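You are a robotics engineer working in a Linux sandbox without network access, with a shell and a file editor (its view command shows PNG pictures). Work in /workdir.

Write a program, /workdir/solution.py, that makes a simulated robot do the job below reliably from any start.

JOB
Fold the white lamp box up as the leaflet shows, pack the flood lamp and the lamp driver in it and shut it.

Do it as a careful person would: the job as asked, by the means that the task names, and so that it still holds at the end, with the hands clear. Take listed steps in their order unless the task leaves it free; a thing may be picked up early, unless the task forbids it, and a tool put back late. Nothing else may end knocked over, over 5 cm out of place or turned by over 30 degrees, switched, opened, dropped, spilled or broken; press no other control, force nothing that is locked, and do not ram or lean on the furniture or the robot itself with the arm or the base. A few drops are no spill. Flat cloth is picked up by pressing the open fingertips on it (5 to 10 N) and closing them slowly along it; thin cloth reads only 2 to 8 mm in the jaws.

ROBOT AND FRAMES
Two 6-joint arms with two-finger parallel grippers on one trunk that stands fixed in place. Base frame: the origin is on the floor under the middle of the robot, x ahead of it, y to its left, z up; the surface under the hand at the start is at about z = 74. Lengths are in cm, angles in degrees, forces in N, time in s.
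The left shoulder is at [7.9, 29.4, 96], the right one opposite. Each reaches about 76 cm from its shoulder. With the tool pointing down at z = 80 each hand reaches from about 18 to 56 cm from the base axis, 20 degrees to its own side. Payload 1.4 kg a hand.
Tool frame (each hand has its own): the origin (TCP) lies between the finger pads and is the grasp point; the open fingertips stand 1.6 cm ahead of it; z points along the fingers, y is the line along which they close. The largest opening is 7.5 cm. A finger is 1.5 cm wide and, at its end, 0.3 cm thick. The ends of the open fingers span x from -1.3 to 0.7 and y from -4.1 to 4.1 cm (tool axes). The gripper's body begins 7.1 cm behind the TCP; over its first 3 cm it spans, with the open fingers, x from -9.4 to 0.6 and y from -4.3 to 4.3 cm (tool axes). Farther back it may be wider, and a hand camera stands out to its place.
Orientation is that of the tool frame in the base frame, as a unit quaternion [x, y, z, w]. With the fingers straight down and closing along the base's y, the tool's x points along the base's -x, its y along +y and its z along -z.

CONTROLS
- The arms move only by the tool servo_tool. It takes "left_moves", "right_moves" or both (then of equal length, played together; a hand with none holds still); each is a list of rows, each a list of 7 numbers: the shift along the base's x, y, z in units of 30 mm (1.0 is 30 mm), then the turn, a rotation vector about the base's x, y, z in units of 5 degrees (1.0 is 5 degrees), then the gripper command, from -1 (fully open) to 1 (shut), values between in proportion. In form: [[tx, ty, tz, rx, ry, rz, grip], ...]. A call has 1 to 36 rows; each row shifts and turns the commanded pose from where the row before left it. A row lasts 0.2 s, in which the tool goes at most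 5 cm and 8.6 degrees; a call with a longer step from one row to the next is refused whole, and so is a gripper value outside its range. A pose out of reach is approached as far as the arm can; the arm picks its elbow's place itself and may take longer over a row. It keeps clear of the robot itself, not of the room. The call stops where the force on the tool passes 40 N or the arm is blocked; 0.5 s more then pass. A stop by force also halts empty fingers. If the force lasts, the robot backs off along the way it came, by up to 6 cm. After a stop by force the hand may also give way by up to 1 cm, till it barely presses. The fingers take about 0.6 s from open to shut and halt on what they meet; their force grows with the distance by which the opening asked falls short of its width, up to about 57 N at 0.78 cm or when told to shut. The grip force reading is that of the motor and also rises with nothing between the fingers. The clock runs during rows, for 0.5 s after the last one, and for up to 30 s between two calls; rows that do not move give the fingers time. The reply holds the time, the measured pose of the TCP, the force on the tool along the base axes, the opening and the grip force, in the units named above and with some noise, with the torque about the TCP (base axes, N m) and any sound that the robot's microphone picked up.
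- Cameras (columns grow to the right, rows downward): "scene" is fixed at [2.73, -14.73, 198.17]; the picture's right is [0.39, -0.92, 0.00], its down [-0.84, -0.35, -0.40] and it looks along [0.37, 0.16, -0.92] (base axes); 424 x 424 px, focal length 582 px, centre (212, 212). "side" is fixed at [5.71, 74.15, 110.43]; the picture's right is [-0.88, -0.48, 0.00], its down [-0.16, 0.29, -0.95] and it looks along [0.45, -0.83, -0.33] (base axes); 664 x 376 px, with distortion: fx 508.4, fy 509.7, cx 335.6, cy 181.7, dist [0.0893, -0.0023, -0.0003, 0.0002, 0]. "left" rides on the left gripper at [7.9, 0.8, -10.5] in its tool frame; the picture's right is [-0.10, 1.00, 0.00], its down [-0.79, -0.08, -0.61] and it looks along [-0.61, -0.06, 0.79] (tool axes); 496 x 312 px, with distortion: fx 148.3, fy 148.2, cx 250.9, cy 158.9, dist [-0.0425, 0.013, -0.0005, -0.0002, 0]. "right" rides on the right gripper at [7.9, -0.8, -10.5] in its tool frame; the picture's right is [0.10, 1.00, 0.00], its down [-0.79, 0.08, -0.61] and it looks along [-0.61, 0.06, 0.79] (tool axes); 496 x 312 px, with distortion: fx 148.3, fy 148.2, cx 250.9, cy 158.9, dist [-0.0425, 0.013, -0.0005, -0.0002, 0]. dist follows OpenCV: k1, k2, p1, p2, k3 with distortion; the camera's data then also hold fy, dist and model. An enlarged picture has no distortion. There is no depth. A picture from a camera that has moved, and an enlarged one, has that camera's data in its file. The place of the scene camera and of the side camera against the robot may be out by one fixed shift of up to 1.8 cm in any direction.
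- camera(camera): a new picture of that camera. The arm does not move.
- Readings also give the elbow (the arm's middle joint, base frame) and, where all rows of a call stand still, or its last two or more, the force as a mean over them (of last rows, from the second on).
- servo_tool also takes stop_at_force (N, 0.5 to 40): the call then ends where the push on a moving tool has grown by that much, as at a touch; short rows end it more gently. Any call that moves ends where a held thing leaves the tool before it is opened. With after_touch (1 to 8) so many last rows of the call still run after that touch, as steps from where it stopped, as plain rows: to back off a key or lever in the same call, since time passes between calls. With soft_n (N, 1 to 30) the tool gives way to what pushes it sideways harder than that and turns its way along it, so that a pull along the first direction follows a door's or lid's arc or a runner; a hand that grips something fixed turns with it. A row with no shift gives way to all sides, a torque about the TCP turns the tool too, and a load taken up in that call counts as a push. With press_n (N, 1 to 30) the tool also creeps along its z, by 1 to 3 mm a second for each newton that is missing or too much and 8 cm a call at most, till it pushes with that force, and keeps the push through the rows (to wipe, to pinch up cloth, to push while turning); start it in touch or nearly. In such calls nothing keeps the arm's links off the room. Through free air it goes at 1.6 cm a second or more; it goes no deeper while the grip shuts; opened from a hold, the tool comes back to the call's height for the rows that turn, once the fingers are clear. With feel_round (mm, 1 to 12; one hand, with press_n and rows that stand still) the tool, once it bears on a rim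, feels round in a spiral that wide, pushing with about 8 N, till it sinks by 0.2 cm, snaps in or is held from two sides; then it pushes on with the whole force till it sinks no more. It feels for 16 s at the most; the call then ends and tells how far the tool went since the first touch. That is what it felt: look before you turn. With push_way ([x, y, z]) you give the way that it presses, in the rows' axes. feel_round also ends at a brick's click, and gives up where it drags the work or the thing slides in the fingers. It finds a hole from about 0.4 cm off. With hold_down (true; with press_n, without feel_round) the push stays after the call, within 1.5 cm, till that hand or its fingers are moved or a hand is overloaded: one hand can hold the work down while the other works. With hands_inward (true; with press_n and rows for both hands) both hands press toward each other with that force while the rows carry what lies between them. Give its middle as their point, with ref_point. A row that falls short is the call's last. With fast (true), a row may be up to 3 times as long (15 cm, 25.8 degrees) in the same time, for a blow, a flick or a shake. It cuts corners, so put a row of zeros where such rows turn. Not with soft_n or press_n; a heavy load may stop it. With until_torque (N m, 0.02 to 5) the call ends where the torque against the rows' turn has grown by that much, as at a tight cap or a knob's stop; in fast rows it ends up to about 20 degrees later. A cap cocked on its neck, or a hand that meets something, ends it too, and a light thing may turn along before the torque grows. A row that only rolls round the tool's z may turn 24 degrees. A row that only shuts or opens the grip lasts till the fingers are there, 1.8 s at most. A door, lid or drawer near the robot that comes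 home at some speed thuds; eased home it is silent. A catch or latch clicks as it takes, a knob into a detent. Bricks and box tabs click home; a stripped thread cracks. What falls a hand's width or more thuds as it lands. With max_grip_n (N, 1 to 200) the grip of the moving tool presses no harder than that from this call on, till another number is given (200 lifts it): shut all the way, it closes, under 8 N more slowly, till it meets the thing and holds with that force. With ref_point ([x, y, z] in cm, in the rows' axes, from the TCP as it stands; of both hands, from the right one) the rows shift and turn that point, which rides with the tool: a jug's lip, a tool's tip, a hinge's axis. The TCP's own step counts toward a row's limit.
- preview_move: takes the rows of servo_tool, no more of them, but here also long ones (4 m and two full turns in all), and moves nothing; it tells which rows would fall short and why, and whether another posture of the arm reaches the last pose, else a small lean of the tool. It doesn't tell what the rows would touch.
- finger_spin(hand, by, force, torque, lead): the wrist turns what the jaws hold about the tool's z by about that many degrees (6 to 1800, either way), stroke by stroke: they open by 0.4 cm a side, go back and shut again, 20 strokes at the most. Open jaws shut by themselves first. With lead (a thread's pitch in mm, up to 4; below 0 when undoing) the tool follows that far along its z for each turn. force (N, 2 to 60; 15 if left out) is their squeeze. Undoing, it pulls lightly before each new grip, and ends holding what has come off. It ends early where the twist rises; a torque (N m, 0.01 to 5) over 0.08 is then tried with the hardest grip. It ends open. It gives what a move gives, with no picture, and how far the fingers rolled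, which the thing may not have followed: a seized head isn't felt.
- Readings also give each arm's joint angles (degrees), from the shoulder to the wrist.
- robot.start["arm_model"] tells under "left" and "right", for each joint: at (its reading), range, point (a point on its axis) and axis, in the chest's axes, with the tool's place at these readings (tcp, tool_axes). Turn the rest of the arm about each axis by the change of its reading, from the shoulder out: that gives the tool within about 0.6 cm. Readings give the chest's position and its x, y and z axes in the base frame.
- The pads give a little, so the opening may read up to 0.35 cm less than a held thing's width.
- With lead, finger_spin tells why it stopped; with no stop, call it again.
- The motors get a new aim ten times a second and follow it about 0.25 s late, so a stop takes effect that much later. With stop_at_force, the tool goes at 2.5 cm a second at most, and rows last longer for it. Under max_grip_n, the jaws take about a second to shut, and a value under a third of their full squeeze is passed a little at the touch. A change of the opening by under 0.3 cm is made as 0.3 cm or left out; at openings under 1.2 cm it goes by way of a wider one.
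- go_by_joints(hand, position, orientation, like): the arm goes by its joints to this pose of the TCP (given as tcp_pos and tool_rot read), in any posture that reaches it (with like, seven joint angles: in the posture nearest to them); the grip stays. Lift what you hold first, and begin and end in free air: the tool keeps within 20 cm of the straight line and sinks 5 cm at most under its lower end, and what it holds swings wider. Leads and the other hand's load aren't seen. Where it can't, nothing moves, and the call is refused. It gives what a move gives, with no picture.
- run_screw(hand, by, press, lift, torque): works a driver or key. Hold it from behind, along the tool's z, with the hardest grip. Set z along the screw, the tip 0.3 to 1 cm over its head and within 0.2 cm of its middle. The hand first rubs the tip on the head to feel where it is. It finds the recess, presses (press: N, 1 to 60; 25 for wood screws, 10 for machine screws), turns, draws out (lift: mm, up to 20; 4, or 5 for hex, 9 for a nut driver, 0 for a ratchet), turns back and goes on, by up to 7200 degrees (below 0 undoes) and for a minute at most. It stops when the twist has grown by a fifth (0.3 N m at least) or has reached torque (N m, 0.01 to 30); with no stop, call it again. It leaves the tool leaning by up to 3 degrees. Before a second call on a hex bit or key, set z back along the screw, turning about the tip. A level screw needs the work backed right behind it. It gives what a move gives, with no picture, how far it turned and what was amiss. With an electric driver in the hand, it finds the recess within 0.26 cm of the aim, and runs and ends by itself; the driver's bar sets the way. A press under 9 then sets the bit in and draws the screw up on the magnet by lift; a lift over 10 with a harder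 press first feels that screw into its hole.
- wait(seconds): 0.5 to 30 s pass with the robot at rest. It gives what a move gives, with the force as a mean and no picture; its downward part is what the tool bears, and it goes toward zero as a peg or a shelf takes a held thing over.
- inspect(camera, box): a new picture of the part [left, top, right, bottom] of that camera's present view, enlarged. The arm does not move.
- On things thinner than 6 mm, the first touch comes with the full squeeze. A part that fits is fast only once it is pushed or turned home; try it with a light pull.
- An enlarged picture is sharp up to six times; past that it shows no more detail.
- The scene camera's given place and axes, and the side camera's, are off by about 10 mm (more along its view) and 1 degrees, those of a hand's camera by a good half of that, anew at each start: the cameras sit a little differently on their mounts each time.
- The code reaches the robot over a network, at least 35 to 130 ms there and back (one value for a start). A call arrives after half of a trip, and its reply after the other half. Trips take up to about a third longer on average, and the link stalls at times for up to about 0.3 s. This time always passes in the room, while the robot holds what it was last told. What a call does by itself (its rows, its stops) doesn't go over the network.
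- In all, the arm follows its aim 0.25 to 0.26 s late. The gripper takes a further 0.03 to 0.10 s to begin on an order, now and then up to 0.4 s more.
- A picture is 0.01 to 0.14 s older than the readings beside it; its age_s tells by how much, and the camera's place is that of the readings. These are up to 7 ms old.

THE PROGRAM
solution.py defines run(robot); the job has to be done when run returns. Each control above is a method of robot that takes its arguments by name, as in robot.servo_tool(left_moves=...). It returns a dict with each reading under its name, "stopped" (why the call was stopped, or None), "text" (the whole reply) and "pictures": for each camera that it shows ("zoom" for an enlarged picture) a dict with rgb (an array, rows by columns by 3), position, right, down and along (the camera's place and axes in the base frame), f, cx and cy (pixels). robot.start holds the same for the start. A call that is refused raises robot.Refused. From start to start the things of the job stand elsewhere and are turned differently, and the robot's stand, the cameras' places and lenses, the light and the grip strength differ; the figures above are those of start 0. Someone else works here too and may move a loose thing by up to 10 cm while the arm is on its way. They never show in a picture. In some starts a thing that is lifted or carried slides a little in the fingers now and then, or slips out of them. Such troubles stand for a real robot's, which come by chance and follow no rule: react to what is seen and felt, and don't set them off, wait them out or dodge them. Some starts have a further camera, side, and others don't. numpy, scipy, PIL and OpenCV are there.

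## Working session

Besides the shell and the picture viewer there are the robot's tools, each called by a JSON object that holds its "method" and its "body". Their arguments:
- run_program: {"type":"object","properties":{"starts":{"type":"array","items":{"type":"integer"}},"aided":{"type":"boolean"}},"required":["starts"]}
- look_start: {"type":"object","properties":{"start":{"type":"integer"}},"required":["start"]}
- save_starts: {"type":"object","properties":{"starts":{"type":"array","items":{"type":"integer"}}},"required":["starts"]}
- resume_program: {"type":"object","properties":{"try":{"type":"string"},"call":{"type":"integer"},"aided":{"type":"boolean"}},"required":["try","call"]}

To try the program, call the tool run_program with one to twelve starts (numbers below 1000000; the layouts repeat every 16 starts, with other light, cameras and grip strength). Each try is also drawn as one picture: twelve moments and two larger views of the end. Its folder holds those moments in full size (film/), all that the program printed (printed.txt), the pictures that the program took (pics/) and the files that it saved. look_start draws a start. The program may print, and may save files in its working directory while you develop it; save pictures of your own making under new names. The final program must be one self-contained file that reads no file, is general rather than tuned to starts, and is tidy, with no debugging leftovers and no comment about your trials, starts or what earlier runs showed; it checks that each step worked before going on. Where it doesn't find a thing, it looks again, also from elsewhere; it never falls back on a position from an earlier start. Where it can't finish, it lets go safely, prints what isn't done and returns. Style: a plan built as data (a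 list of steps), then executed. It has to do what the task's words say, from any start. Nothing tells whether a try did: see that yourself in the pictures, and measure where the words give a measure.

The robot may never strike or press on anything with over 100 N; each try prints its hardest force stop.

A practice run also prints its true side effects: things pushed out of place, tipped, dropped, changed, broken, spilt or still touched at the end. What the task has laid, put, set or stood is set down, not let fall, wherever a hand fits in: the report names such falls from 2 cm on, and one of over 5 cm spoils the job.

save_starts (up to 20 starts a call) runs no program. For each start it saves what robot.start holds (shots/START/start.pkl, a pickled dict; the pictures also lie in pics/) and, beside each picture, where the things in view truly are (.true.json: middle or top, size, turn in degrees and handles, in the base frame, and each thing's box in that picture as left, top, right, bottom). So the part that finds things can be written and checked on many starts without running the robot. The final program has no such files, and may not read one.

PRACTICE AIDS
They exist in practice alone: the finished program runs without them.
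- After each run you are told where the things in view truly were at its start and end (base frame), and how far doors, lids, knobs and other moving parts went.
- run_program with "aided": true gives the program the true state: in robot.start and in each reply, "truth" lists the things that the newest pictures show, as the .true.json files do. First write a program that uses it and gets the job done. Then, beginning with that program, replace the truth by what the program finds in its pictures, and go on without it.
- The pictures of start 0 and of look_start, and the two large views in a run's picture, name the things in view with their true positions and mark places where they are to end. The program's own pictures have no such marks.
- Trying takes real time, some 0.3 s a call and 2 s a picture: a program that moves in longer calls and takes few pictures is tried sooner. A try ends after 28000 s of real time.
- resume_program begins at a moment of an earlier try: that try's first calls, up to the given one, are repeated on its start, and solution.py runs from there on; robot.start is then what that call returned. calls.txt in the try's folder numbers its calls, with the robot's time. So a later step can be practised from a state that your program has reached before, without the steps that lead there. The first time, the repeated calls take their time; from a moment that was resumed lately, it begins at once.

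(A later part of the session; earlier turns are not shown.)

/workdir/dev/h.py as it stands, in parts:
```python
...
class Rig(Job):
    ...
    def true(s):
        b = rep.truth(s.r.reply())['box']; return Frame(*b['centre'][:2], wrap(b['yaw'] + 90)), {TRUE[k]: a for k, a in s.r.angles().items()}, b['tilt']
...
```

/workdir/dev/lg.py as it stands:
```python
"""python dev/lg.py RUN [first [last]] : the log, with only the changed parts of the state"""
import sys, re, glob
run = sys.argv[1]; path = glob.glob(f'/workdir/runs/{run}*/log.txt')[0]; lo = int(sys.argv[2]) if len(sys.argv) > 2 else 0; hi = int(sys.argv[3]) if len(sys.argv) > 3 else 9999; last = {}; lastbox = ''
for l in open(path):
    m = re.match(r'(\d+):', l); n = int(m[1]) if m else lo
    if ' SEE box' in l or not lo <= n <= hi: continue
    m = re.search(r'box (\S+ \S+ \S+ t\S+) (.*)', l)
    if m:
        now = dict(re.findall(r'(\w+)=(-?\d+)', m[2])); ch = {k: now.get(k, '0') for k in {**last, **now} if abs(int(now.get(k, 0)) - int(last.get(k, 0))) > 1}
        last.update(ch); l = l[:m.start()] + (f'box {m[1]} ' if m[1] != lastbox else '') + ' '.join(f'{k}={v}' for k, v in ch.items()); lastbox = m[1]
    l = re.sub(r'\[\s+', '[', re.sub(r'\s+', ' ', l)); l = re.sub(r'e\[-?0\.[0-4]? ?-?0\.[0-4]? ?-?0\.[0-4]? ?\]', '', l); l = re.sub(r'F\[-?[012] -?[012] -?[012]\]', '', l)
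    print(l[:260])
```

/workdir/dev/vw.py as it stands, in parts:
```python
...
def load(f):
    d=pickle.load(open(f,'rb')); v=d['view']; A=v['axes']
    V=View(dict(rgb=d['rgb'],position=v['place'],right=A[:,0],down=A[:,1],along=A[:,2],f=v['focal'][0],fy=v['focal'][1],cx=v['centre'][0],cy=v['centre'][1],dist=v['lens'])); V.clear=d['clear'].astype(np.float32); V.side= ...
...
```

```bash
cd /workdir; ls pics | head -50; python dev/lg.py 028 | tail -30; echo; python dev/lg.py 029; echo; python dev/lg.py 030; cat dev/rep.py
```

```text
all_scene.png
all_top.png
blank_raw.png
m.png
m2.png
96:211s r[-3. -15. 5.9] front=73 rfe=87
96:211s CP ears 
97:215s r[12.4 -9.5 9.2] back=68
98:219s r[4.1 -9.9 10.7]e[1. -0.3 0. ]F[3 -1 1] back=92 lid=5 rw=17
99:221s r[3. -20.8 10.9] lid=1 rw=4
100:224s r[-8. -6.6 2.8] 
101:226s r[-6.1 -6.8 3.4]e[-0.7 -0. -0.2]F[-4 -2 1] back=90 front=89
102:229s r[-6.8 -19.9 12. ] 
102:229s CP righted 
103:232s r[-2.6 -22.7 1.2] 
104:234s r[-2.1 -21.1 -0.3]F[-1 -11 3] 
105:237s r[-2.1 -16.5 5.6]e[0.4 -0.1 0.9]F[-1 -3 3] rt=9 ri=71
106:239s r[-2.8 -23.7 5.1] rt=0 ri=33
107:244s r[0.6 -12.2 2.1]e[0.7 -0.7 0.6]F[-1 -4 4] back=87 rt=8 ri=138
108:245s r[1.4 -12.3 1.3]e[1.4 -0.9 0.6]F[1 -1 4] back=76 rw=2 ri=149
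109:248s r[0.1 -20.4 9.2] lid=-1 ri=79
109:248s CP creased 
110:252s r[0.2 -15.5 4.3] 
111:256s r[0.3 -13.1 8. ]e[0.3 0.1 0.5] rt=6 ri=63 ro=35
112:260s r[0.3 -19.6 13.8]e[0.3 -0.5 -0.2] ro=31
112:260s CP raised 
113:262s r[-0.6 -10.7 4.3]F[-1 0 3] rt=11 ri=100 ro=44
114:264s r[-0.6 -6.2 7.2] rfe=90 rbe=90 rt=8 ri=78 ro=90
115:268s TEXT stopped in row 16 (right hand): the held thing left the tool; the commanded pose is now the measured one 
115:268s r[0.3 -7.8 3.2] rt=41 ri=122
116:269s TEXT right hand out of reach, approached as far as the arm can: row 1 (row 1: the arm would meet the other arm; short by 1.9 cm and 3.0 degrees) 
116:269s r[0.3 -7.9 3.2] rt=43
116:269s CP rolled 
119:270s TEXT right hand out of reach, approached as far as the arm can: row 1 (row 1: the arm would meet the other arm; short by 2.6 cm and 5.0 degrees) 
119:270s r[0.5 -7.7 3.3] rt=35 ri=115

117:271s l[-1.3 1.5 0.5]e[0.9 0.1 0.3]F[0 2 6] box 37.4 -0.2 2 t0 front=90 back=75 tuck=3 lfe=92 lbe=94 rfe=90 rbe=90 rw=2 ro=90 rt=44 ri=121
118:277s r[0.1 -8.3 3.2]e[0.6 0.1 0.2]F[3 0 0] box 37.3 -0.3 1 t0 rt=50 ri=128
118:277s gap 0.64 11.6 
118:277s CP pinched 
120:280s TEXT right hand out of reach, approached as far as the arm can: row 10 (row 10: the arm would meet the robot's body; short by 0.6 cm and 1.0 degrees) 
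120:280s r[-0.2 -8.3 2.6]F[4 1 13] back=77 lfe=94 rt=52
120:280s gap 0.64 
121:280s TEXT right hand out of reach, approached as far as the arm can: row 1 (row 1: the arm would meet the robot's body; short by 0.9 cm and 1.0 degrees) 
121:280s r[-0.2 -8.3 2.5]F[4 2 11] 
122:281s TEXT right hand out of reach, approached as far as the arm can: row 1 (row 1: the arm would meet the robot's body; short by 1.2 cm and 2.0 degrees) | stopped in row 2 (right hand): the force on the tool passed its limit at 40 N (the re 
122:281s r[-3.2 -9.4 0.3]F[-2 0 4] box 36.0 -1.6 -5 t0 lfe=71 rt=40 ri=126
122:281s CP left 
123:283s r[-0.6 -14.3 10.1] box 35.7 -3.0 -4 t0 front=85 lfe=49 lbe=79 rfe=87 rbe=83 ro=52 rt=25 ri=78

103:230s l[-2.3 3.5 0.8] box 37.4 -0.2 2 t0 front=88 back=90 tuck=3 lfe=89 lbe=94 rfe=87 rbe=83 rw=4
104:232s l[-2.5 3.7 -0.1]F[0 -2 17] front=86
105:234s r[-2.4 -22.6 1.2] 
106:237s r[-2.1 -21.1 -0.4]F[-1 -12 3] 
107:240s r[-2.1 -16.6 5.6]e[0.4 -0.1 0.9]F[-1 -2 4] rt=9 ri=70
108:242s r[-2.7 -23.9 5. ] rt=0 ri=32
109:243s r[-2.7 -19. 2.5] 
110:245s r[-2.3 -18.5 2.8]e[0.2 0.4 0.5]F[0 -2 3] ri=43
111:249s r[-2.7 -15.2 8.8] box 37.2 -0.4 0 t3 back=82 rt=2 ri=22 ro=44
112:251s r[-2. -16.9 12.5]e[0.5 0.2 0.4] box 37.2 -0.4 0 t0 ri=19 ro=41
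113:252s r[-1.4 -21. 10.8] 
113:252s CP raised 
114:256s r[-0.1 -8.5 7. ]e[0.4 0.2 0.5] rfe=91 rbe=90 rt=6 ri=34 ro=90
115:259s r[-0.8 -6.9 5.2]e[-0.3 1.7 -0.3]F[2 -1 5] front=74 back=72 rfe=135 rbe=132 rt=30 ri=54 ro=105
117:265s r[-0.8 -16.9 7.8] back=69 rfe=87 rbe=83 rt=14 ri=37 ro=57
117:265s CP top 
118:268s r[-0.8 -6.8 6.1] rfe=90 rbe=90 rt=20 ri=51 ro=90
119:270s r[-0.3 -6.4 4.3]e[0.5 0.5 0.7]F[-2 -1 4] rfe=120 rbe=114 rt=34 ri=83 ro=99
120:272s r[-0.3 -6.5 4.5]e[0.5 0.7 1.5]F[-5 -4 10] rfe=117 rt=21 ri=97
120:272s gap 3.04 9.7 
121:273s r[-0.3 -6.6 4.7]e[0.5 0.9 2. ]F[-5 -5 14] rfe=113 rbe=110 rt=5 ri=115 ro=97
121:273s gap 2.56 23.7 
121:273s CP straddled 
122:274s r[-0.3 -6.8 4.8]e[0.5 1.1 2.2]F[-5 -4 14] front=72 rfe=110 rbe=107 rt=-2 ri=125
122:274s gap 2.36 44.7 
123:275s r[-0.1 -7.8 4.7]e[0.7 0.2 2.1]F[-4 -2 16] rfe=93 rbe=93 rt=24 ro=91
123:275s gap 1.48 8.3 
124:276s r[-0.1 -8. 4.6]e[0.7 0.2 2. ]F[-3 -2 12] box 37.2 -0.3 0 t0 rfe=90 rbe=90 rt=30
124:276s gap 1.32 19.4 
125:277s r[-0.1 -8.1 4.6]e[0.7 0.3 2. ]F[-5 -1 13] rt=37
125:277s gap 1.04 29.3 
126:278s r[-0.1 -8.2 4.5]e[0.7 0.1 1.9]F[-2 -4 8] rt=46 ri=130
126:278s gap 0.56 41.0 
126:278s CP pinched 
127:281s r[-2.5 -18.1 11.2]e[0.5 -0.1 0.2] rfe=86 rbe=83 rt=20 ri=73 ro=58
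"""Offline replica (development only)."""
import mujoco, numpy as np, cv2, sys
from PIL import Image
from scipy.spatial import ConvexHull
exec(open('/workdir/dev/base.py').read() + open('/workdir/dev/kin.py').read())
T = 0.15
def f(v, k=0.01): return ' '.join(f'{x * k:.6f}' for x in np.ravel(v))
def arc(c, r, a0, a1, n=5): return [(c[0] + r * np.cos(a), c[1] + r * np.sin(a)) for a in np.radians(np.linspace(a0, a1, n))]
def rect(u0, u1, v0, v1): return [(u0, v0), (u1, v0), (u1, v1), (u0, v1)]
PAN = {'box': (None, None, None, [rect(-8.55, 8.55, -5.1, 5.1)], 0),
       'front wall': ('box', (0, -5.1), (-1, 0), [rect(-8.35, 8.35, -11.27, -5.1)], 16.7),
       'back wall': ('box', (0, 5.1), (1, 0), [rect(-8.35, 8.35, 5.1, 11.3)], 16.7),
       'lid': ('back wall', (0, 11.3), (1, 0), [rect(-7.75, 7.75, 11.3, 21.23)], 15.5),
       'tuck flap': ('lid', (0, 21.23), (1, 0), [[(-7.33, 21.23), (7.33, 21.23)] + arc((5.03, 24.55), 2.3, 0, 90) + arc((-5.03, 24.55), 2.3, 90, 180)], 14.7)}
for nm, s in (('left', -1), ('right', 1)):
    M = lambda P, t=1: [(s * u, t * v) for u, v in P]
    ear = [(8.35, 5.3), (12.5, 5.3), (12.93, 5.7), (12.93, 9.6), (10.45, 11.05), (8.35, 11.15)]
    PAN[nm + ' front ear'] = ('front wall', (s * 8.35, 0), (0, -s), [M(ear, -1)], 5.85)
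    PAN[nm + ' back ear'] = ('back wall', (s * 8.35, 0), (0, -s), [M(ear)], 5.85)
    PAN[nm + ' outer wall'] = ('box', (s * 8.58, 0), (0, -s), [M(rect(8.58, 14.77, -5.2, 5.2))], 10.4)
    PAN[nm + ' wall top'] = (nm + ' outer wall', (s * 14.77, 0), (0, -s), [M(rect(14.77, 15.26, -4.9, 4.9))], 9.8)
    PAN[nm + ' inner wall'] = (nm + ' wall top', (s * 15.26, 0), (0, -s), [M([(15.26, -4.9), (21.15, -4.65), (21.15, 4.65), (15.26, 4.9)])], 9.8)
    PAN[nm + ' lid wing'] = ('lid', (s * 7.75, 0), (0, -s), [M([(7.75, 11.5), (9.2, 11.8), (10.5, 12.6), (12.1, 14.1), (12.98, 15.8), (12.98, 19.05), (7.75, 20.9)])], 9.4)
FING = [(1.6, -0.5, 0.27), (-1, -3.1, 0.7), (-2.6, -5.2, 1.3), (-4.3, -9.0, 2.0), (-5.6, -9.8, 2.4)]
def xml(P):
    meshes = []; 
    def mesh(V):
        meshes.append(f'<mesh name="m{len(meshes)}" vertex="{f(V)}"/>'); return f'm{len(meshes) - 1}'
    def panel(n):
        par, pv, ax, polys, L = PAN[n]
        if par is None: o = f'<body name="box" pos="{f([P["x"], P["y"], 74 + T / 2])}" euler="0 0 {P["yaw"]}"><freejoint name="box"/>'
        else: o = f'<body name="{n}"><joint name="{n}" pos="{f([*pv, 0])}" axis="{ax[0]} {ax[1]} 0" range="{P["lo"]} {P["hi"]}" stiffness="1"  solreffriction="0.004 1" solimpfriction="0.9999 0.9999 0.001" damping="{P["damp"] * L / 10}" armature="{P["arm"]}"/>'
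        for Q in polys: o += f'<geom name="{n}" class="card" mesh="{mesh([(u, v, z) for u, v in Q for z in (-T / 2, T / 2)])}"/>'
        for h, k in (('left', -1), ('right', 1)):
            if n == 'box': o += f'<site name="{h}slot" pos="{f((k * 8.09, 0, .3))}"/>'
            if n == h + ' inner wall': o += f'<site name="{h}tab" pos="{f((k * 21.15, 0, 0))}"/>'
        return o + ''.join(panel(k) for k in PAN if PAN[k][0] == n) + '</body>'
    def arm(h):
        s = SIDE[h]; fr = [0.3, 1.3, 0.9, 0.22, 0.18, 0.2]; am = [.032, .032, .032, .0018, .0018, .0018]; kd = [5, 5, 5, 1.5, 1.5, 1.5]; kp = [80, 80, 80, 10, 10, 10]
        J = lambda i, ax, ref=0: f'<joint name="{h}{i}" axis="{ax}" ref="{ref}" frictionloss="{fr[i] * P["fric"]}" armature="{am[i]}" damping="{kd[i]}" stiffness="{kp[i]}" solreffriction="0.004 1" solimpfriction="0.99 0.999 0.001"/>'
        B = lambda n, p: f'<body name="{h}{n}" pos="{f(p)}" gravcomp="1">'
        o = B('a', (6, 30 * s, 96)) + J(0, f'0 0 {-s}') + '<geom class="arm" type="cylinder" size=".035 .03" mass=".2"/>'
        o += B('b', (2, 0, 0)) + J(1, '0 1 0') + '<geom class="arm" type="capsule" fromto="0 0 0 0 0 .264" size=".035" mass="1.3"/>'
        o += B('c', (0, 0, 26.4)) + J(2, '0 1 0') + f'<geom class="arm" type="capsule" fromto="0 0 0 {f(ry(-13.76) @ A(0, 0, 25.22))}" size=".033" mass=".9"/>'
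        o += B('d', ry(-13.76) @ A(0, 0, 25.22)) + J(3, '0 1 0') + '<geom class="arm" type="capsule" fromto="0 0 0 -.04 0 .07" size=".03" mass=".45"/>'
        o += B('e', (0, 0, 7.4)) + J(4, f'{-s} 0 0', 90) + '<geom class="arm" type="cylinder" pos="0 0 .005" size=".03 .035" mass=".35"/>'
        o += B('f', (0, 0, 0)) + J(5, f'0 0 {-s}') + '<geom class="arm" type="cylinder" pos="0 0 .06" size=".029 .025" mass=".4"/>'
        o += B('tool', (4.36, 0, 16.64)) + f'<geom name="{h} body" class="arm" type="box" pos="{f((-4.4, 0, -8.1))}" size="{f((5, 4.3, 1))}" mass=".2"/>'
        o += f'<geom name="{h} stalk" class="arm" type="capsule" fromto="{f((-2, 0, -12.4, 8, .8 * s, -12))}" size=".005" mass=".01"/><geom name="{h} cam" class="arm" type="box" pos="{f((8.9, .8 * s, -11.8))}" euler="0 -37.7 0" size=".012 .012 .012" mass=".03"/>'
        for k in (1, -1):
            o += B(f'fin{k}', (0, 0, 0)) + f'<joint name="{h}g{k}" type="slide" axis="0 {k} 0" range="0 .0375" armature=".5" damping="150" solreflimit="0.004 1"/>'
            for i, (a, b) in enumerate(zip(FING, FING[1:])):
                o += f'<geom name="{h} finger{k}.{i}" class="fin" mass=".015" mesh="{mesh([(x, k * y, z) for z, x0, t in (a, b) for x in (x0, .6) for y in (0, t)])}"/>'
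            o += f'<geom name="{h} slide{k}" class="fin" type="box" mass=".01" pos="{f((-4.4, k * 1.2, -6.3))}" size="{f((5, 1.2, .7))}"/></body>'
        return o + '</body>' * 7
    W = panel('box'); arms = ''
    for h, bit in (('left', 2), ('right', 4)): arms += arm(h).replace('class="arm"', f'class="arm" contype="{bit}" conaffinity="{7 - bit}"').replace('class="fin"', f'class="fin" contype="{bit}" conaffinity="{7 - bit}"')
    items = ''.join(f'<body name="{n}" pos="{f((*P[n][:2], 74 + z[2] / 2))}" euler="0 0 {P[n][2]}"><freejoint name="{n}"/><geom name="{n}" type="box" size="{f(A(*z) / 2)}" mass="{m}" rgba="{c}" friction=".6"/></body>' for n, z, m, c in (('flood lamp', (5.6, 5, 2.4), .08, '.8 .7 .1 1'), ('lamp driver', (7, 3.2, 1.8), .05, '.3 .4 .8 1')))
    return f'''<mujoco><option timestep="0.002" integrator="implicitfast" cone="elliptic" impratio="{P["imp"]}"><flag multiccd="enable"/></option>
<default><geom solref="0.004 1" solimp="0.95 0.99 0.001"/><default class="card"><geom type="mesh" density="{P["dens"]}" friction="{P["mu"]}" rgba=".95 .95 .9 1"/></default>
<default class="arm"><geom rgba=".4 .4 .45 1" friction=".5"/></default><default class="fin"><geom type="mesh" rgba=".6 .35 .3 1" friction="{P["muf"]}"/></default></default>
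<asset>{"".join(meshes)}</asset><worldbody><geom name="table" type="plane" pos="0 0 .74" size="1 1 .1" friction="{P["mut"]}" rgba=".1 .4 .3 1"/>
<geom name="platform" type="box" pos="0 0 .86" size=".15 .42 .03" contype="0" conaffinity="6" rgba=".3 .3 .3 1" group="3"/>{W}{items}{arms}</worldbody>
<equality>{"".join(f'<connect name="{h}lock" site1="{h}tab" site2="{h}slot" active="false" solref="0.02 1"/>' for h in SIDE)}{"".join(f'<joint joint1="{h}g1" joint2="{h}g-1" solref="0.004 1"/>' for h in SIDE)}</equality>
<actuator>{"".join(f'<position name="{h}{k}" joint="{h}g{k}" kp="14000" forcerange="-57 57"/>' for h in SIDE for k in (1, -1))}</actuator></mujoco>'''
DEF = dict(x=33, y=0, yaw=-90, my=.35, kb=1.2, rev=25, ey=16, keep=.55, lock=.15, damp=0.002, arm=2e-5, dens=330, mu=0.8, mut=1.0, muf=1.0, imp=10, fric=1.0, lo=-90, hi=178, err=0.0, seed=0, angles={})
DEF['flood lamp'] = (30, 32, 10); DEF['lamp driver'] = (30, -32, 20)
class Refused(Exception): pass
class Robot:
    Refused = Refused
    def __init__(s, **kw):
        s.P = P = {**DEF, **kw}; s.m = m = mujoco.MjModel.from_xml_string(xml(P)); s.d = d = mujoco.MjData(m); s.rng = np.random.default_rng(P['seed'])
        s.qa = {h: [m.joint(f'{h}{i}').qposadr[0] for i in range(6)] for h in SIDE}; s.names = [n for n in PAN if n != 'box']
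        s.ca = np.array([m.joint(n).qposadr[0] for n in s.names]); s.ey = np.radians(P['ey']); s.top = np.full(len(s.ca), s.ey); s.extra = np.zeros(len(s.ca)); s.cj = [m.joint(n).id for n in s.names]; s.my = np.array([P['my'] * PAN[n][4] / 100 * (P['kb'] if 'top' in n else 1) for n in s.names]); m.jnt_stiffness[s.cj] = s.my / s.ey
        s.off = {h: s.rng.normal(size=6) * P['err'] * A(.2, .2, .3, .5, .5, .8) for h in SIDE}
        s.cmd = {}; s.aim = {}; s.q = {}; s.g = {h: -1. for h in SIDE}; s.hits = {}; s.frames = []; s.fmax = 0; s.rec = 0; s.locked = set()
        for h in SIDE:
            s.cmd[h] = (A(32, 20 * SIDE[h], 95), DOWN.copy()); s.aim[h] = ik(h, *s.cmd[h])[0]; s.q[h] = [s.aim[h].copy() for _ in range(3)]
            d.qpos[s.qa[h]] = m.qpos_spring[s.qa[h]] = np.radians(s.aim[h] + s.off[h])
            for k in (1, -1): d.joint(f'{h}g{k}').qpos = d.actuator(f'{h}{k}').ctrl = .0375
        for n, a in P['angles'].items():
            d.joint(n).qpos = np.radians(a); ref = a * .9 - np.sign(a); m.qpos_spring[m.joint(n).qposadr[0]] = np.radians(ref); s.top[s.names.index(n)] = np.radians(max(ref, 0) / P['keep'] + P['ey'])
        s.ref = m.qpos_spring[s.ca].copy(); s.z = d.qpos[s.ca] - .015 * np.sign(d.qpos[s.ca]); m.qpos_spring[s.ca] = d.qpos[s.ca]
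        mujoco.mj_forward(m, d); s.start = s.reply()
    def tick(s, n):
        m, d, P = s.m, s.d, s.P
        for _ in range(n):
            for h in SIDE:
                Q = s.q[h]; Q[0] += (s.aim[h] - Q[0]) * .2; Q[1] += (Q[0] - Q[1]) * .2
                m.qpos_spring[s.qa[h]] = np.radians(Q[1] + s.off[h])
                for k in (1, -1): d.actuator(f'{h}{k}').ctrl = (1 - s.g[h]) / 2 * .0375 - .004 * (s.g[h] > .99)
            for _ in range(2):
                mujoco.mj_step(m, d, 4)
                q = d.qpos[s.ca]; e = s.ey; s.top = np.maximum(s.top, q); cap = P['keep'] * (s.top - e); s.extra = np.maximum(s.extra, s.extra + ((P['keep'] + .07) * (q - e) - cap - s.extra) * .008 / 5); cap = cap + s.extra
                s.ref = np.minimum(np.clip(s.ref, q - .1, q + np.radians(P['rev'])), cap); s.z = np.clip(s.z, q - .015, q + .015); k, kf = s.my / (s.top - cap), s.my / 8 / .015; m.jnt_stiffness[s.cj] = k + kf; m.qpos_spring[s.ca] = (k * s.ref + kf * s.z) / (k + kf)
            for h, k in (('left', -1), ('right', 1)):
                b, w = d.body('box'), d.body(h + ' inner wall'); tab = (w.xpos + w.xmat.reshape(3, 3) @ A(k * .2115, 0, 0) - b.xpos) @ b.xmat.reshape(3, 3) * 100
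                if h not in s.locked and np.hypot(tab[0] - k * 8.09, tab[2] - .3) < P['lock']: s.locked.add(h); d.eq_active[m.eq(h + 'lock').id] = 1
            for i in range(d.ncon):
                a, b = (m.geom(g).name for g in d.contact.geom[i])
                if a.split(' ')[0] in SIDE and a not in PAN or b.split(' ')[0] in SIDE and b not in PAN or not a or not b: s.hits[tuple(sorted((a or 'arm', b or 'arm')))] = 1
            if s.rec and int(d.time / s.rec) != int((d.time - .016) / s.rec): s.snap()
    def servo_tool(s, left_moves=None, right_moves=None, stop_at_force=None, fast=False, **kw):
        M = {h: np.array(r, float) for h, r in (('left', left_moves), ('right', right_moves)) if r is not None}; stopped = None; text = ''
        for r in M.values():
            if len(r) > 36 or np.linalg.norm(r[:, :3], axis=1).max() * 3 > 5 * (3 if fast else 1) + 1e-6 or np.linalg.norm(r[:, 3:6], axis=1).max() * 5 > 8.6 * (3 if fast else 1): raise Refused(str(r))
        for i in range(len(next(iter(M.values())))):
            a = {}
            for h, r in M.items():
                p, R = s.cmd[h]; s.cmd[h] = (p + r[i, :3] * 3, Rot.from_rotvec(r[i, 3:6] * 5, degrees=True).as_matrix() @ R); s.g[h] = r[i, 6]
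                q, mg = ik(h, *s.cmd[h]); w = s.cmd[h][0] - s.cmd[h][1] @ A(4.36, 0, 16.64)
                if mg < 0 or w[0] < 23 and w[2] < 100: text = f'LIMIT {h} {q.round()} wrist {w.round()}'
                a[h] = (s.aim[h].copy(), np.clip(q, LIMITS[:, 0], LIMITS[:, 1]))
            for k in range(1, 7):
                for h in M: s.aim[h] = a[h][0] + (a[h][1] - a[h][0]) * k / 6
                s.tick(2)
        s.tick(36); return s.reply(stopped, text)
    def wait(s, seconds): s.tick(int(seconds / .016)); return s.reply()
    def camera(s, camera): s.tick(6); return s.reply()
    def inspect(s, camera, box): return s.camera(camera)
    def angles(s): return dict(zip(s.names, np.degrees(s.d.qpos[s.ca])))
    def reply(s, stopped=None, text=''):
        d = s.d; r = dict(stopped=stopped, text=text, clock=round(d.time, 1), pictures={})
        for h in SIDE:
            q = np.degrees(d.qpos[s.qa[h]]) - s.off[h]; p, R, _ = fk(h, q); F = np.zeros(3); w = np.zeros(6)
            for i in range(d.ncon):
                for sg, g in zip((-1, 1), d.contact.geom[i]):
                    if s.m.body(s.m.geom_bodyid[g]).name.startswith(h) and s.m.geom(g).name not in PAN:
                        mujoco.mj_contactForce(s.m, d, i, w); F += sg * d.contact.frame[i].reshape(3, 3).T @ w[:3]
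            r.update({h + '_tcp_pos': p, h + '_tool_rot': Rot.from_matrix(R).as_quat(), h + '_wrist_force': F.round(1), h + '_finger_gap': round(d.joint(h + 'g1').qpos[0] * 200, 2), h + '_finger_force': 0, h + '_joint angles': np.insert(q, 2, 0)})
        r['truth'] = [dict(name='white lamp box ' + n, now=a) for n, a in s.angles().items()]
        for n, k in (('box', 'white lamp box'), ('flood lamp',) * 2, ('lamp driver',) * 2):
            R = d.body(n).xmat.reshape(3, 3); r['truth'].append(dict(name=k, centre=[round(x, 1) for x in d.body(n).xpos * 100], yaw=round(np.degrees(np.arctan2(R[1, 0], R[0, 0])), 1), tilt=round(np.degrees(np.arccos(min(1, R[2, 2]))))))
        return r
    VIEW = dict(az=150, el=25, at=(0, 0, 5), half=20)
    def snap(s, label='', **kw):
        V = {**s.VIEW, **kw}; m, d = s.m, s.d; w, h = 400, 300
        R = rz(V['az']) @ ry(-V['el']); c = d.body('box').xpos * 100 + A(*V['at']); k = w / 2 / V['half']
        Z = np.full((h, w), -1e9); I = np.zeros((h, w, 3)); G = np.full((h, w), -1); I[:] = (.1, .35, .27)
            t = m.geom_type[g]; z = m.geom_size[g]
            if t == 0 or m.geom_group[g] == 3 or m.body(m.geom_bodyid[g]).name[-2:] in ('ta', 'tb', 'tc'): continue
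            if t == 7: i = m.geom_dataid[g]; X = m.mesh_vert[m.mesh_vertadr[i]:m.mesh_vertadr[i] + m.mesh_vertnum[i]]
            elif t == 6: X = np.array([(a, b, e) for a in (-1, 1) for b in (-1, 1) for e in (-1, 1)]) * z
            else: X = np.array([(z[0] * np.cos(a), z[0] * np.sin(a), e * z[1]) for a in np.arange(8) * np.pi / 4 for e in (-1, 1)])
            X = ((X @ d.geom_xmat[g].reshape(3, 3).T + d.geom_xpos[g]) * 100 - c) @ R; H = ConvexHull(X)
            for tri, eq in zip(H.simplices, H.equations):
                if eq[0] < .02: continue
                uv = np.c_[w / 2 + X[tri, 1] * k, h / 2 - X[tri, 2] * k]; mk = np.zeros((h, w), np.uint8); cv2.fillConvexPoly(mk, (uv * 16).astype(np.int32), 1, 8, 4); yy, xx = np.nonzero(mk)
                zz = np.minimum(-(eq[3] + eq[1] * (xx - w / 2) / k + eq[2] * (h / 2 - yy) / k) / eq[0], X[tri, 0].max()); ok = zz > Z[yy, xx]; yy, xx = yy[ok], xx[ok]
                Z[yy, xx] = zz[ok]; G[yy, xx] = g; I[yy, xx] = m.geom_rgba[g, :3] * (.55 + .45 * abs(eq[:3] @ A(.6, -.4, .7)))
        I[1:, 1:][(G[1:, 1:] != G[:-1, 1:]) | (G[1:, 1:] != G[1:, :-1])] *= .5
        im = (I * 255).clip(0, 255).astype(np.uint8); cv2.putText(im, f'{label} {d.time:.1f}', (4, 14), 0, .45, (255, 255, 0)); s.frames.append(im)
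    def sheet(s, cols=4, n=16):
        F = s.frames if len(s.frames) <= n else [s.frames[int(i)] for i in np.linspace(0, len(s.frames) - 1, n)]; F = F + [F[0] * 0] * (-len(F) % cols)
        Image.fromarray(np.vstack([np.hstack(F[i:i + cols]) for i in range(0, len(F), cols)])).save('/workdir/pics/m.png')
```

```bash
cd /workdir; python -c "
import json
d=json.load(open('shots/0/pics/000_scene.true.json'))
t=d['things'] if isinstance(d,dict) else d
for x in t: print(x)
print({k:v for k,v in d.items() if k!='things'} if isinstance(d,dict) else '')
"; ls runs/030_start0 runs/030_start0/film
```

```text
{'name': 'white lamp box', 'centre': [44.1, 5.0, 74.1], 'size': [17.1, 10.2, 0.2], 'yaw': -27.0, 'tilt': 0, 'foot_top_z': [74.0, 74.2], 'box': [142, 208, 225, 287]}
{'name': 'flood lamp', 'centre': [42.2, 34.8, 75.2], 'size': [5.6, 5.0, 2.4], 'yaw': 115.0, 'tilt': 0, 'foot_top_z': [74.0, 76.4]}
{'name': 'white lamp box inside', 'top': [44.3, 5.4, 74.2], 'size': [13.2, 7.6], 'yaw': -27.0}
{'name': 'lamp driver', 'centre': [49.5, -24.1, 74.9], 'size': [7.0, 3.2, 1.8], 'yaw': 42.0, 'tilt': 0, 'foot_top_z': [74.0, 75.8], 'box': [304, 255, 331, 290]}
{'name': 'white lamp box left back ear', 'centre': [38.3, 16.9, 74.1], 'handles': [[36.6, 17.3, 74.1]], 'moves': 'turns', 'axis': [0.45, 0.89, 0.0], 'pivot': [40.4, 16.1, 74.1], 'now': 0.0, 'shut_open': [90.0, 0.0], 'box': [113, 233, 141, 264]}
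{'name': 'white lamp box left lid wing', 'centre': [42.5, 24.2, 74.1], 'handles': [[40.9, 26.0, 74.1]], 'moves': 'turns', 'axis': [0.45, 0.89, 0.0], 'pivot': [44.5, 23.0, 74.1], 'now': 0.0, 'shut_open': [90.0, 0.0], 'box': [88, 203, 127, 235]}
{'name': 'white lamp box left inner wall', 'centre': [27.8, 13.2, 74.1], 'handles': [[25.7, 14.3, 74.1]], 'moves': 'turns', 'axis': [0.45, 0.89, 0.0], 'pivot': [30.5, 11.9, 74.1], 'now': -0.0, 'shut_open': [90.0, 0.0], 'box': [96, 273, 145, 323]}
{'name': 'white lamp box left wall top', 'centre': [30.7, 11.8, 74.1], 'moves': 'turns', 'axis': [0.45, 0.89, 0.0], 'pivot': [30.9, 11.7, 74.1], 'now': -0.0, 'shut_open': [90.0, 0.0], 'box': [118, 272, 147, 306]}
{'name': 'white lamp box left outer wall', 'centre': [33.7, 10.3, 74.1], 'moves': 'turns', 'axis': [0.45, 0.89, 0.0], 'pivot': [36.4, 8.9, 74.1], 'now': -0.0, 'shut_open': [90.0, 0.0], 'box': [119, 253, 171, 306]}
{'name': 'white lamp box front wall', 'centre': [40.4, -2.3, 74.1], 'moves': 'turns', 'axis': [-0.89, 0.45, 0.0], 'pivot': [41.8, 0.5, 74.1], 'now': 0.0, 'shut_open': [90.0, 0.0], 'box': [171, 247, 220, 308]}
{'name': 'white lamp box left front ear', 'centre': [31.1, 2.6, 74.1], 'handles': [[29.7, 3.7, 74.1]], 'moves': 'turns', 'axis': [0.45, 0.89, 0.0], 'pivot': [33.0, 1.4, 74.1], 'now': -0.0, 'shut_open': [90.0, 0.0], 'box': [156, 288, 189, 316]}
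{'name': 'white lamp box back wall', 'centre': [47.8, 12.4, 74.1], 'moves': 'turns', 'axis': [0.89, -0.45, 0.0], 'pivot': [46.4, 9.6, 74.1], 'now': -0.0, 'shut_open': [90.0, 0.0], 'box': [125, 190, 199, 253]}
{'name': 'white lamp box lid', 'centre': [51.4, 19.6, 74.1], 'moves': 'turns', 'axis': [0.89, -0.45, 0.0], 'pivot': [49.2, 15.1, 74.1], 'now': -0.0, 'shut_open': [90.0, 0.0], 'box': [102, 162, 180, 231]}
{'name': 'white lamp box right front ear', 'centre': [50.0, -6.9, 74.1], 'handles': [[51.6, -7.3, 74.1]], 'moves': 'turns', 'axis': [-0.45, -0.89, 0.0], 'pivot': [47.9, -6.1, 74.1], 'now': -0.0, 'shut_open': [90.0, 0.0]}
{'name': 'white lamp box tuck flap', 'centre': [54.9, 26.5, 74.1], 'handles': [[55.8, 28.3, 74.1]], 'moves': 'turns', 'axis': [0.89, -0.45, 0.0], 'pivot': [53.7, 24.0, 74.1], 'now': -0.0, 'shut_open': [90.0, 0.0], 'box': [108, 151, 152, 180]}
{'name': 'white lamp box right outer wall', 'centre': [54.6, -0.2, 74.1], 'moves': 'turns', 'axis': [-0.45, -0.89, 0.0], 'pivot': [51.8, 1.2, 74.1], 'now': -0.0, 'shut_open': [90.0, 0.0], 'box': [200, 191, 232, 234]}
{'time_s': 0.0}
runs/030_start0:
calls.txt
cp_113.pkl
cp_117.pkl
cp_121.pkl
cp_126.pkl
film
film.png
log.txt
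printed.txt
solution.py

runs/030_start0/film:
00_86s.png
01_99s.png
02_105s.png
03_118s.png
04_137s.png
05_157s.png
06_167s.png
07_190s.png
08_215s.png
09_242s.png
10_256s.png
11_281s.png
```

```bash
cd /workdir; cat runs/030_start0/printed.txt | head -40; tail -20 runs/030_start0/calls.txt; cat dev/mont.py; cat dev/h.py; cat /tmp/r6.py; cat dev/lg.py
```

```text
108 241.8 s servo_tool
109 243.4 s servo_tool
110 245.4 s servo_tool
111 249.3 s servo_tool
112 250.8 s servo_tool
113 252.4 s servo_tool
114 256.4 s servo_tool
115 259.4 s servo_tool
116 262.0 s wait
117 265.0 s servo_tool
118 268.4 s servo_tool
119 270.3 s servo_tool
120 271.7 s servo_tool
121 272.9 s servo_tool
122 273.9 s servo_tool
123 274.9 s servo_tool
124 275.9 s servo_tool
125 276.9 s servo_tool
126 277.9 s servo_tool
127 280.9 s servo_tool
import sys
from PIL import Image, ImageDraw
import numpy as np
def mont(files, out, cols=3, scale=1.0, gain=1.0):
    ims=[Image.open(f).convert('RGB') for f in files]
    ims=[i.resize((int(i.width*scale),int(i.height*scale)),Image.LANCZOS) for i in ims]
    w=max(i.width for i in ims); h=max(i.height for i in ims)
    M=Image.new('RGB',(w*cols,h*((len(ims)+cols-1)//cols)))
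    for k,i in enumerate(ims):
        if gain!=1: i=Image.fromarray((255*(np.asarray(i)/255.)**(1/gain)).astype(np.uint8))
        ImageDraw.Draw(i).text((3,3),files[k].split('/')[-1][:-4],fill=(255,255,0))
        M.paste(i,(k%cols*w,k//cols*h))
    M.save(out)
if __name__=='__main__':
    mont(sys.argv[4:],'/workdir/pics/m.png',int(sys.argv[1]),float(sys.argv[2]),float(sys.argv[3]))
"""harness for the replica: exec the src parts, with truth-based seeing"""
import sys, time, os, glob, copy; sys.path.insert(0, '/workdir/dev')
import rep
from rep import Robot
for p in sorted(glob.glob('/workdir/src/*.py')): exec(compile(open(p).read(), p, 'exec'))
np.set_printoptions(precision=1, suppress=True, linewidth=220)
def short(n): return ''.join(w[0] for w in n.split()) if ' ' in n else n
TRUE = {'front wall': 'front', 'back wall': 'back', 'lid': 'lid', 'tuck flap': 'tuck'}
for _n in NAME.values(): TRUE.update({f'{_n} {a}': f'{_n} {b}' for a, b in (('front ear',) * 2, ('back ear',) * 2, ('lid wing', 'wing'), ('outer wall', 'outer'), ('wall top', 'top'), ('inner wall', 'inner'))})
UNTRUE = {v: k for k, v in TRUE.items()}
class Rig(Job):
    def __init__(s, v=1, yaw=0, angles={}, noise=0, snap=0, **kw):
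        s.robot = s.r = Robot(yaw=yaw - 90, angles={UNTRUE[k]: a for k, a in angles.items()}, **kw); s.arms = Arms(s.r); s.v, s.noise, s.snap = v, noise, snap; s.items = {}; s.rng = np.random.default_rng(kw.get('seed', 0) + 50); s.see(); s.limits = []
    def true(s):
        b = rep.truth(s.r.reply())['box']; return Frame(*b['centre'][:2], wrap(b['yaw'] + 90)), {TRUE[k]: a for k, a in s.r.angles().items()}, b['tilt']
    def see(s, *a, **k):
        s.box, s.angles, _ = s.true(); s.box = s.box.moved(*s.rng.normal(size=3) * s.noise * vec(1, 1, 3))
    def work_place(s): return Frame(38, 0, 0)
    def state(s):
        b, a, t = s.true(); return f'{b.x:.1f} {b.y:.1f} {b.yaw:.0f} t{t} ' + ' '.join(f'{short(k)}={v:.0f}' for k, v in a.items() if abs(v) > 1.5) + ' ' + ''.join(h[0].upper() for h in s.r.locked)
    def go(s, ways, frame=None, **k):
        s.r.hits = {}; ok = Job.go(s, ways, frame, **k); t = s.arms.reading['text']
        if t: s.limits.append(t)
        if s.snap: s.r.snap(str(len(s.r.frames)))
        if s.v: print(f"{len(s.r.frames) - 1}|{s.r.d.time:.0f}s", *[f"{NAME[side][0]}{s.box.from_base(s.arms[side].pose().tip)}F{s.arms[side].force.round().astype(int)}" for side in ways], s.state(), t,
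              sorted({'-'.join(short(x) if x in rep.PAN else x.split('.')[0].replace('left ', 'L').replace('right ', 'R').replace('finger', 'f') for x in k) for k in s.r.hits}) if s.v > 1 else '')
        return ok
VAR = [dict(), dict(mu=1., kb=1.35), dict(my=.5, kb=1.), dict(mu=.4, my=.25), dict(fric=1.4, err=1, seed=1, noise=.25), dict(fric=.7, err=1, seed=2, noise=.25, mu=1.), dict(err=1, seed=3, imp=5, noise=.25, mut=.7), dict(err=1, seed=4, noise=.25, mu=.8)]
def many(trial, cases):
    from multiprocessing import Pool
    with Pool(2) as p: return p.map(trial, cases, 1)
FAR = {'flood lamp': (30, 42, 0), 'lamp driver': (30, -42, 0)}
exec(open('/workdir/dev/h.py').read())
A={'front':89,'back':89,'lid':1,'left front ear':88,'right front ear':88,'left back ear':88,'right back ear':85}
def trial(P,v=0):
    g=Rig(v,yaw=0,x=38,y=0,snap=0,angles=A,**{**P,**FAR}); g.r.VIEW=dict(az=180,el=8,at=(0,-10,6),half=13); g.v=0; g.go({1:[(32,22,12)],-1:[(32,22,12)]},BASE)
    hold_floor(g,1); g.v=v; raise_side(g,-1); a=g.state(); g.r.rec=.5*(v>0); crease_top(g,-1); b=g.state(); roll_side(g,-1); c=g.state(); g.r.rec=0; leave_wall(g,-1)
    f=lambda s:s[s.index('front'):s.index(' lfe')]+s[s.index(' rfe'):]
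    return g if v else (f(a),'|',f(b),'\n   ',f(c),'|',f(g.state()),round(g.r.d.time),g.limits[:1])
if len(sys.argv)>1:
    for r in many(trial,VAR): print(*r)
else: g=trial({},2); g.r.sheet(4,12)
"""python dev/lg.py RUN [first [last]] : the log, with only the changed parts of the state"""
import sys, re, glob
run = sys.argv[1]; path = glob.glob(f'/workdir/runs/{run}*/log.txt')[0]; lo = int(sys.argv[2]) if len(sys.argv) > 2 else 0; hi = int(sys.argv[3]) if len(sys.argv) > 3 else 9999; last = {}; lastbox = ''
for l in open(path):
    m = re.match(r'(\d+):', l); n = int(m[1]) if m else lo
    if ' SEE box' in l or not lo <= n <= hi: continue
    m = re.search(r'box (\S+ \S+ \S+ t\S+) (.*)', l)
    if m:
        now = dict(re.findall(r'(\w+)=(-?\d+)', m[2])); ch = {k: now.get(k, '0') for k in {**last, **now} if abs(int(now.get(k, 0)) - int(last.get(k, 0))) > 1}
        last.update(ch); l = l[:m.start()] + (f'box {m[1]} ' if m[1] != lastbox else '') + ' '.join(f'{k}={v}' for k, v in ch.items()); lastbox = m[1]
    l = re.sub(r'\[\s+', '[', re.sub(r'\s+', ' ', l)); l = re.sub(r'e\[-?0\.[0-4]? ?-?0\.[0-4]? ?-?0\.[0-4]? ?\]', '', l); l = re.sub(r'F\[-?[012] -?[012] -?[012]\]', '', l)
    print(l[:260])
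```

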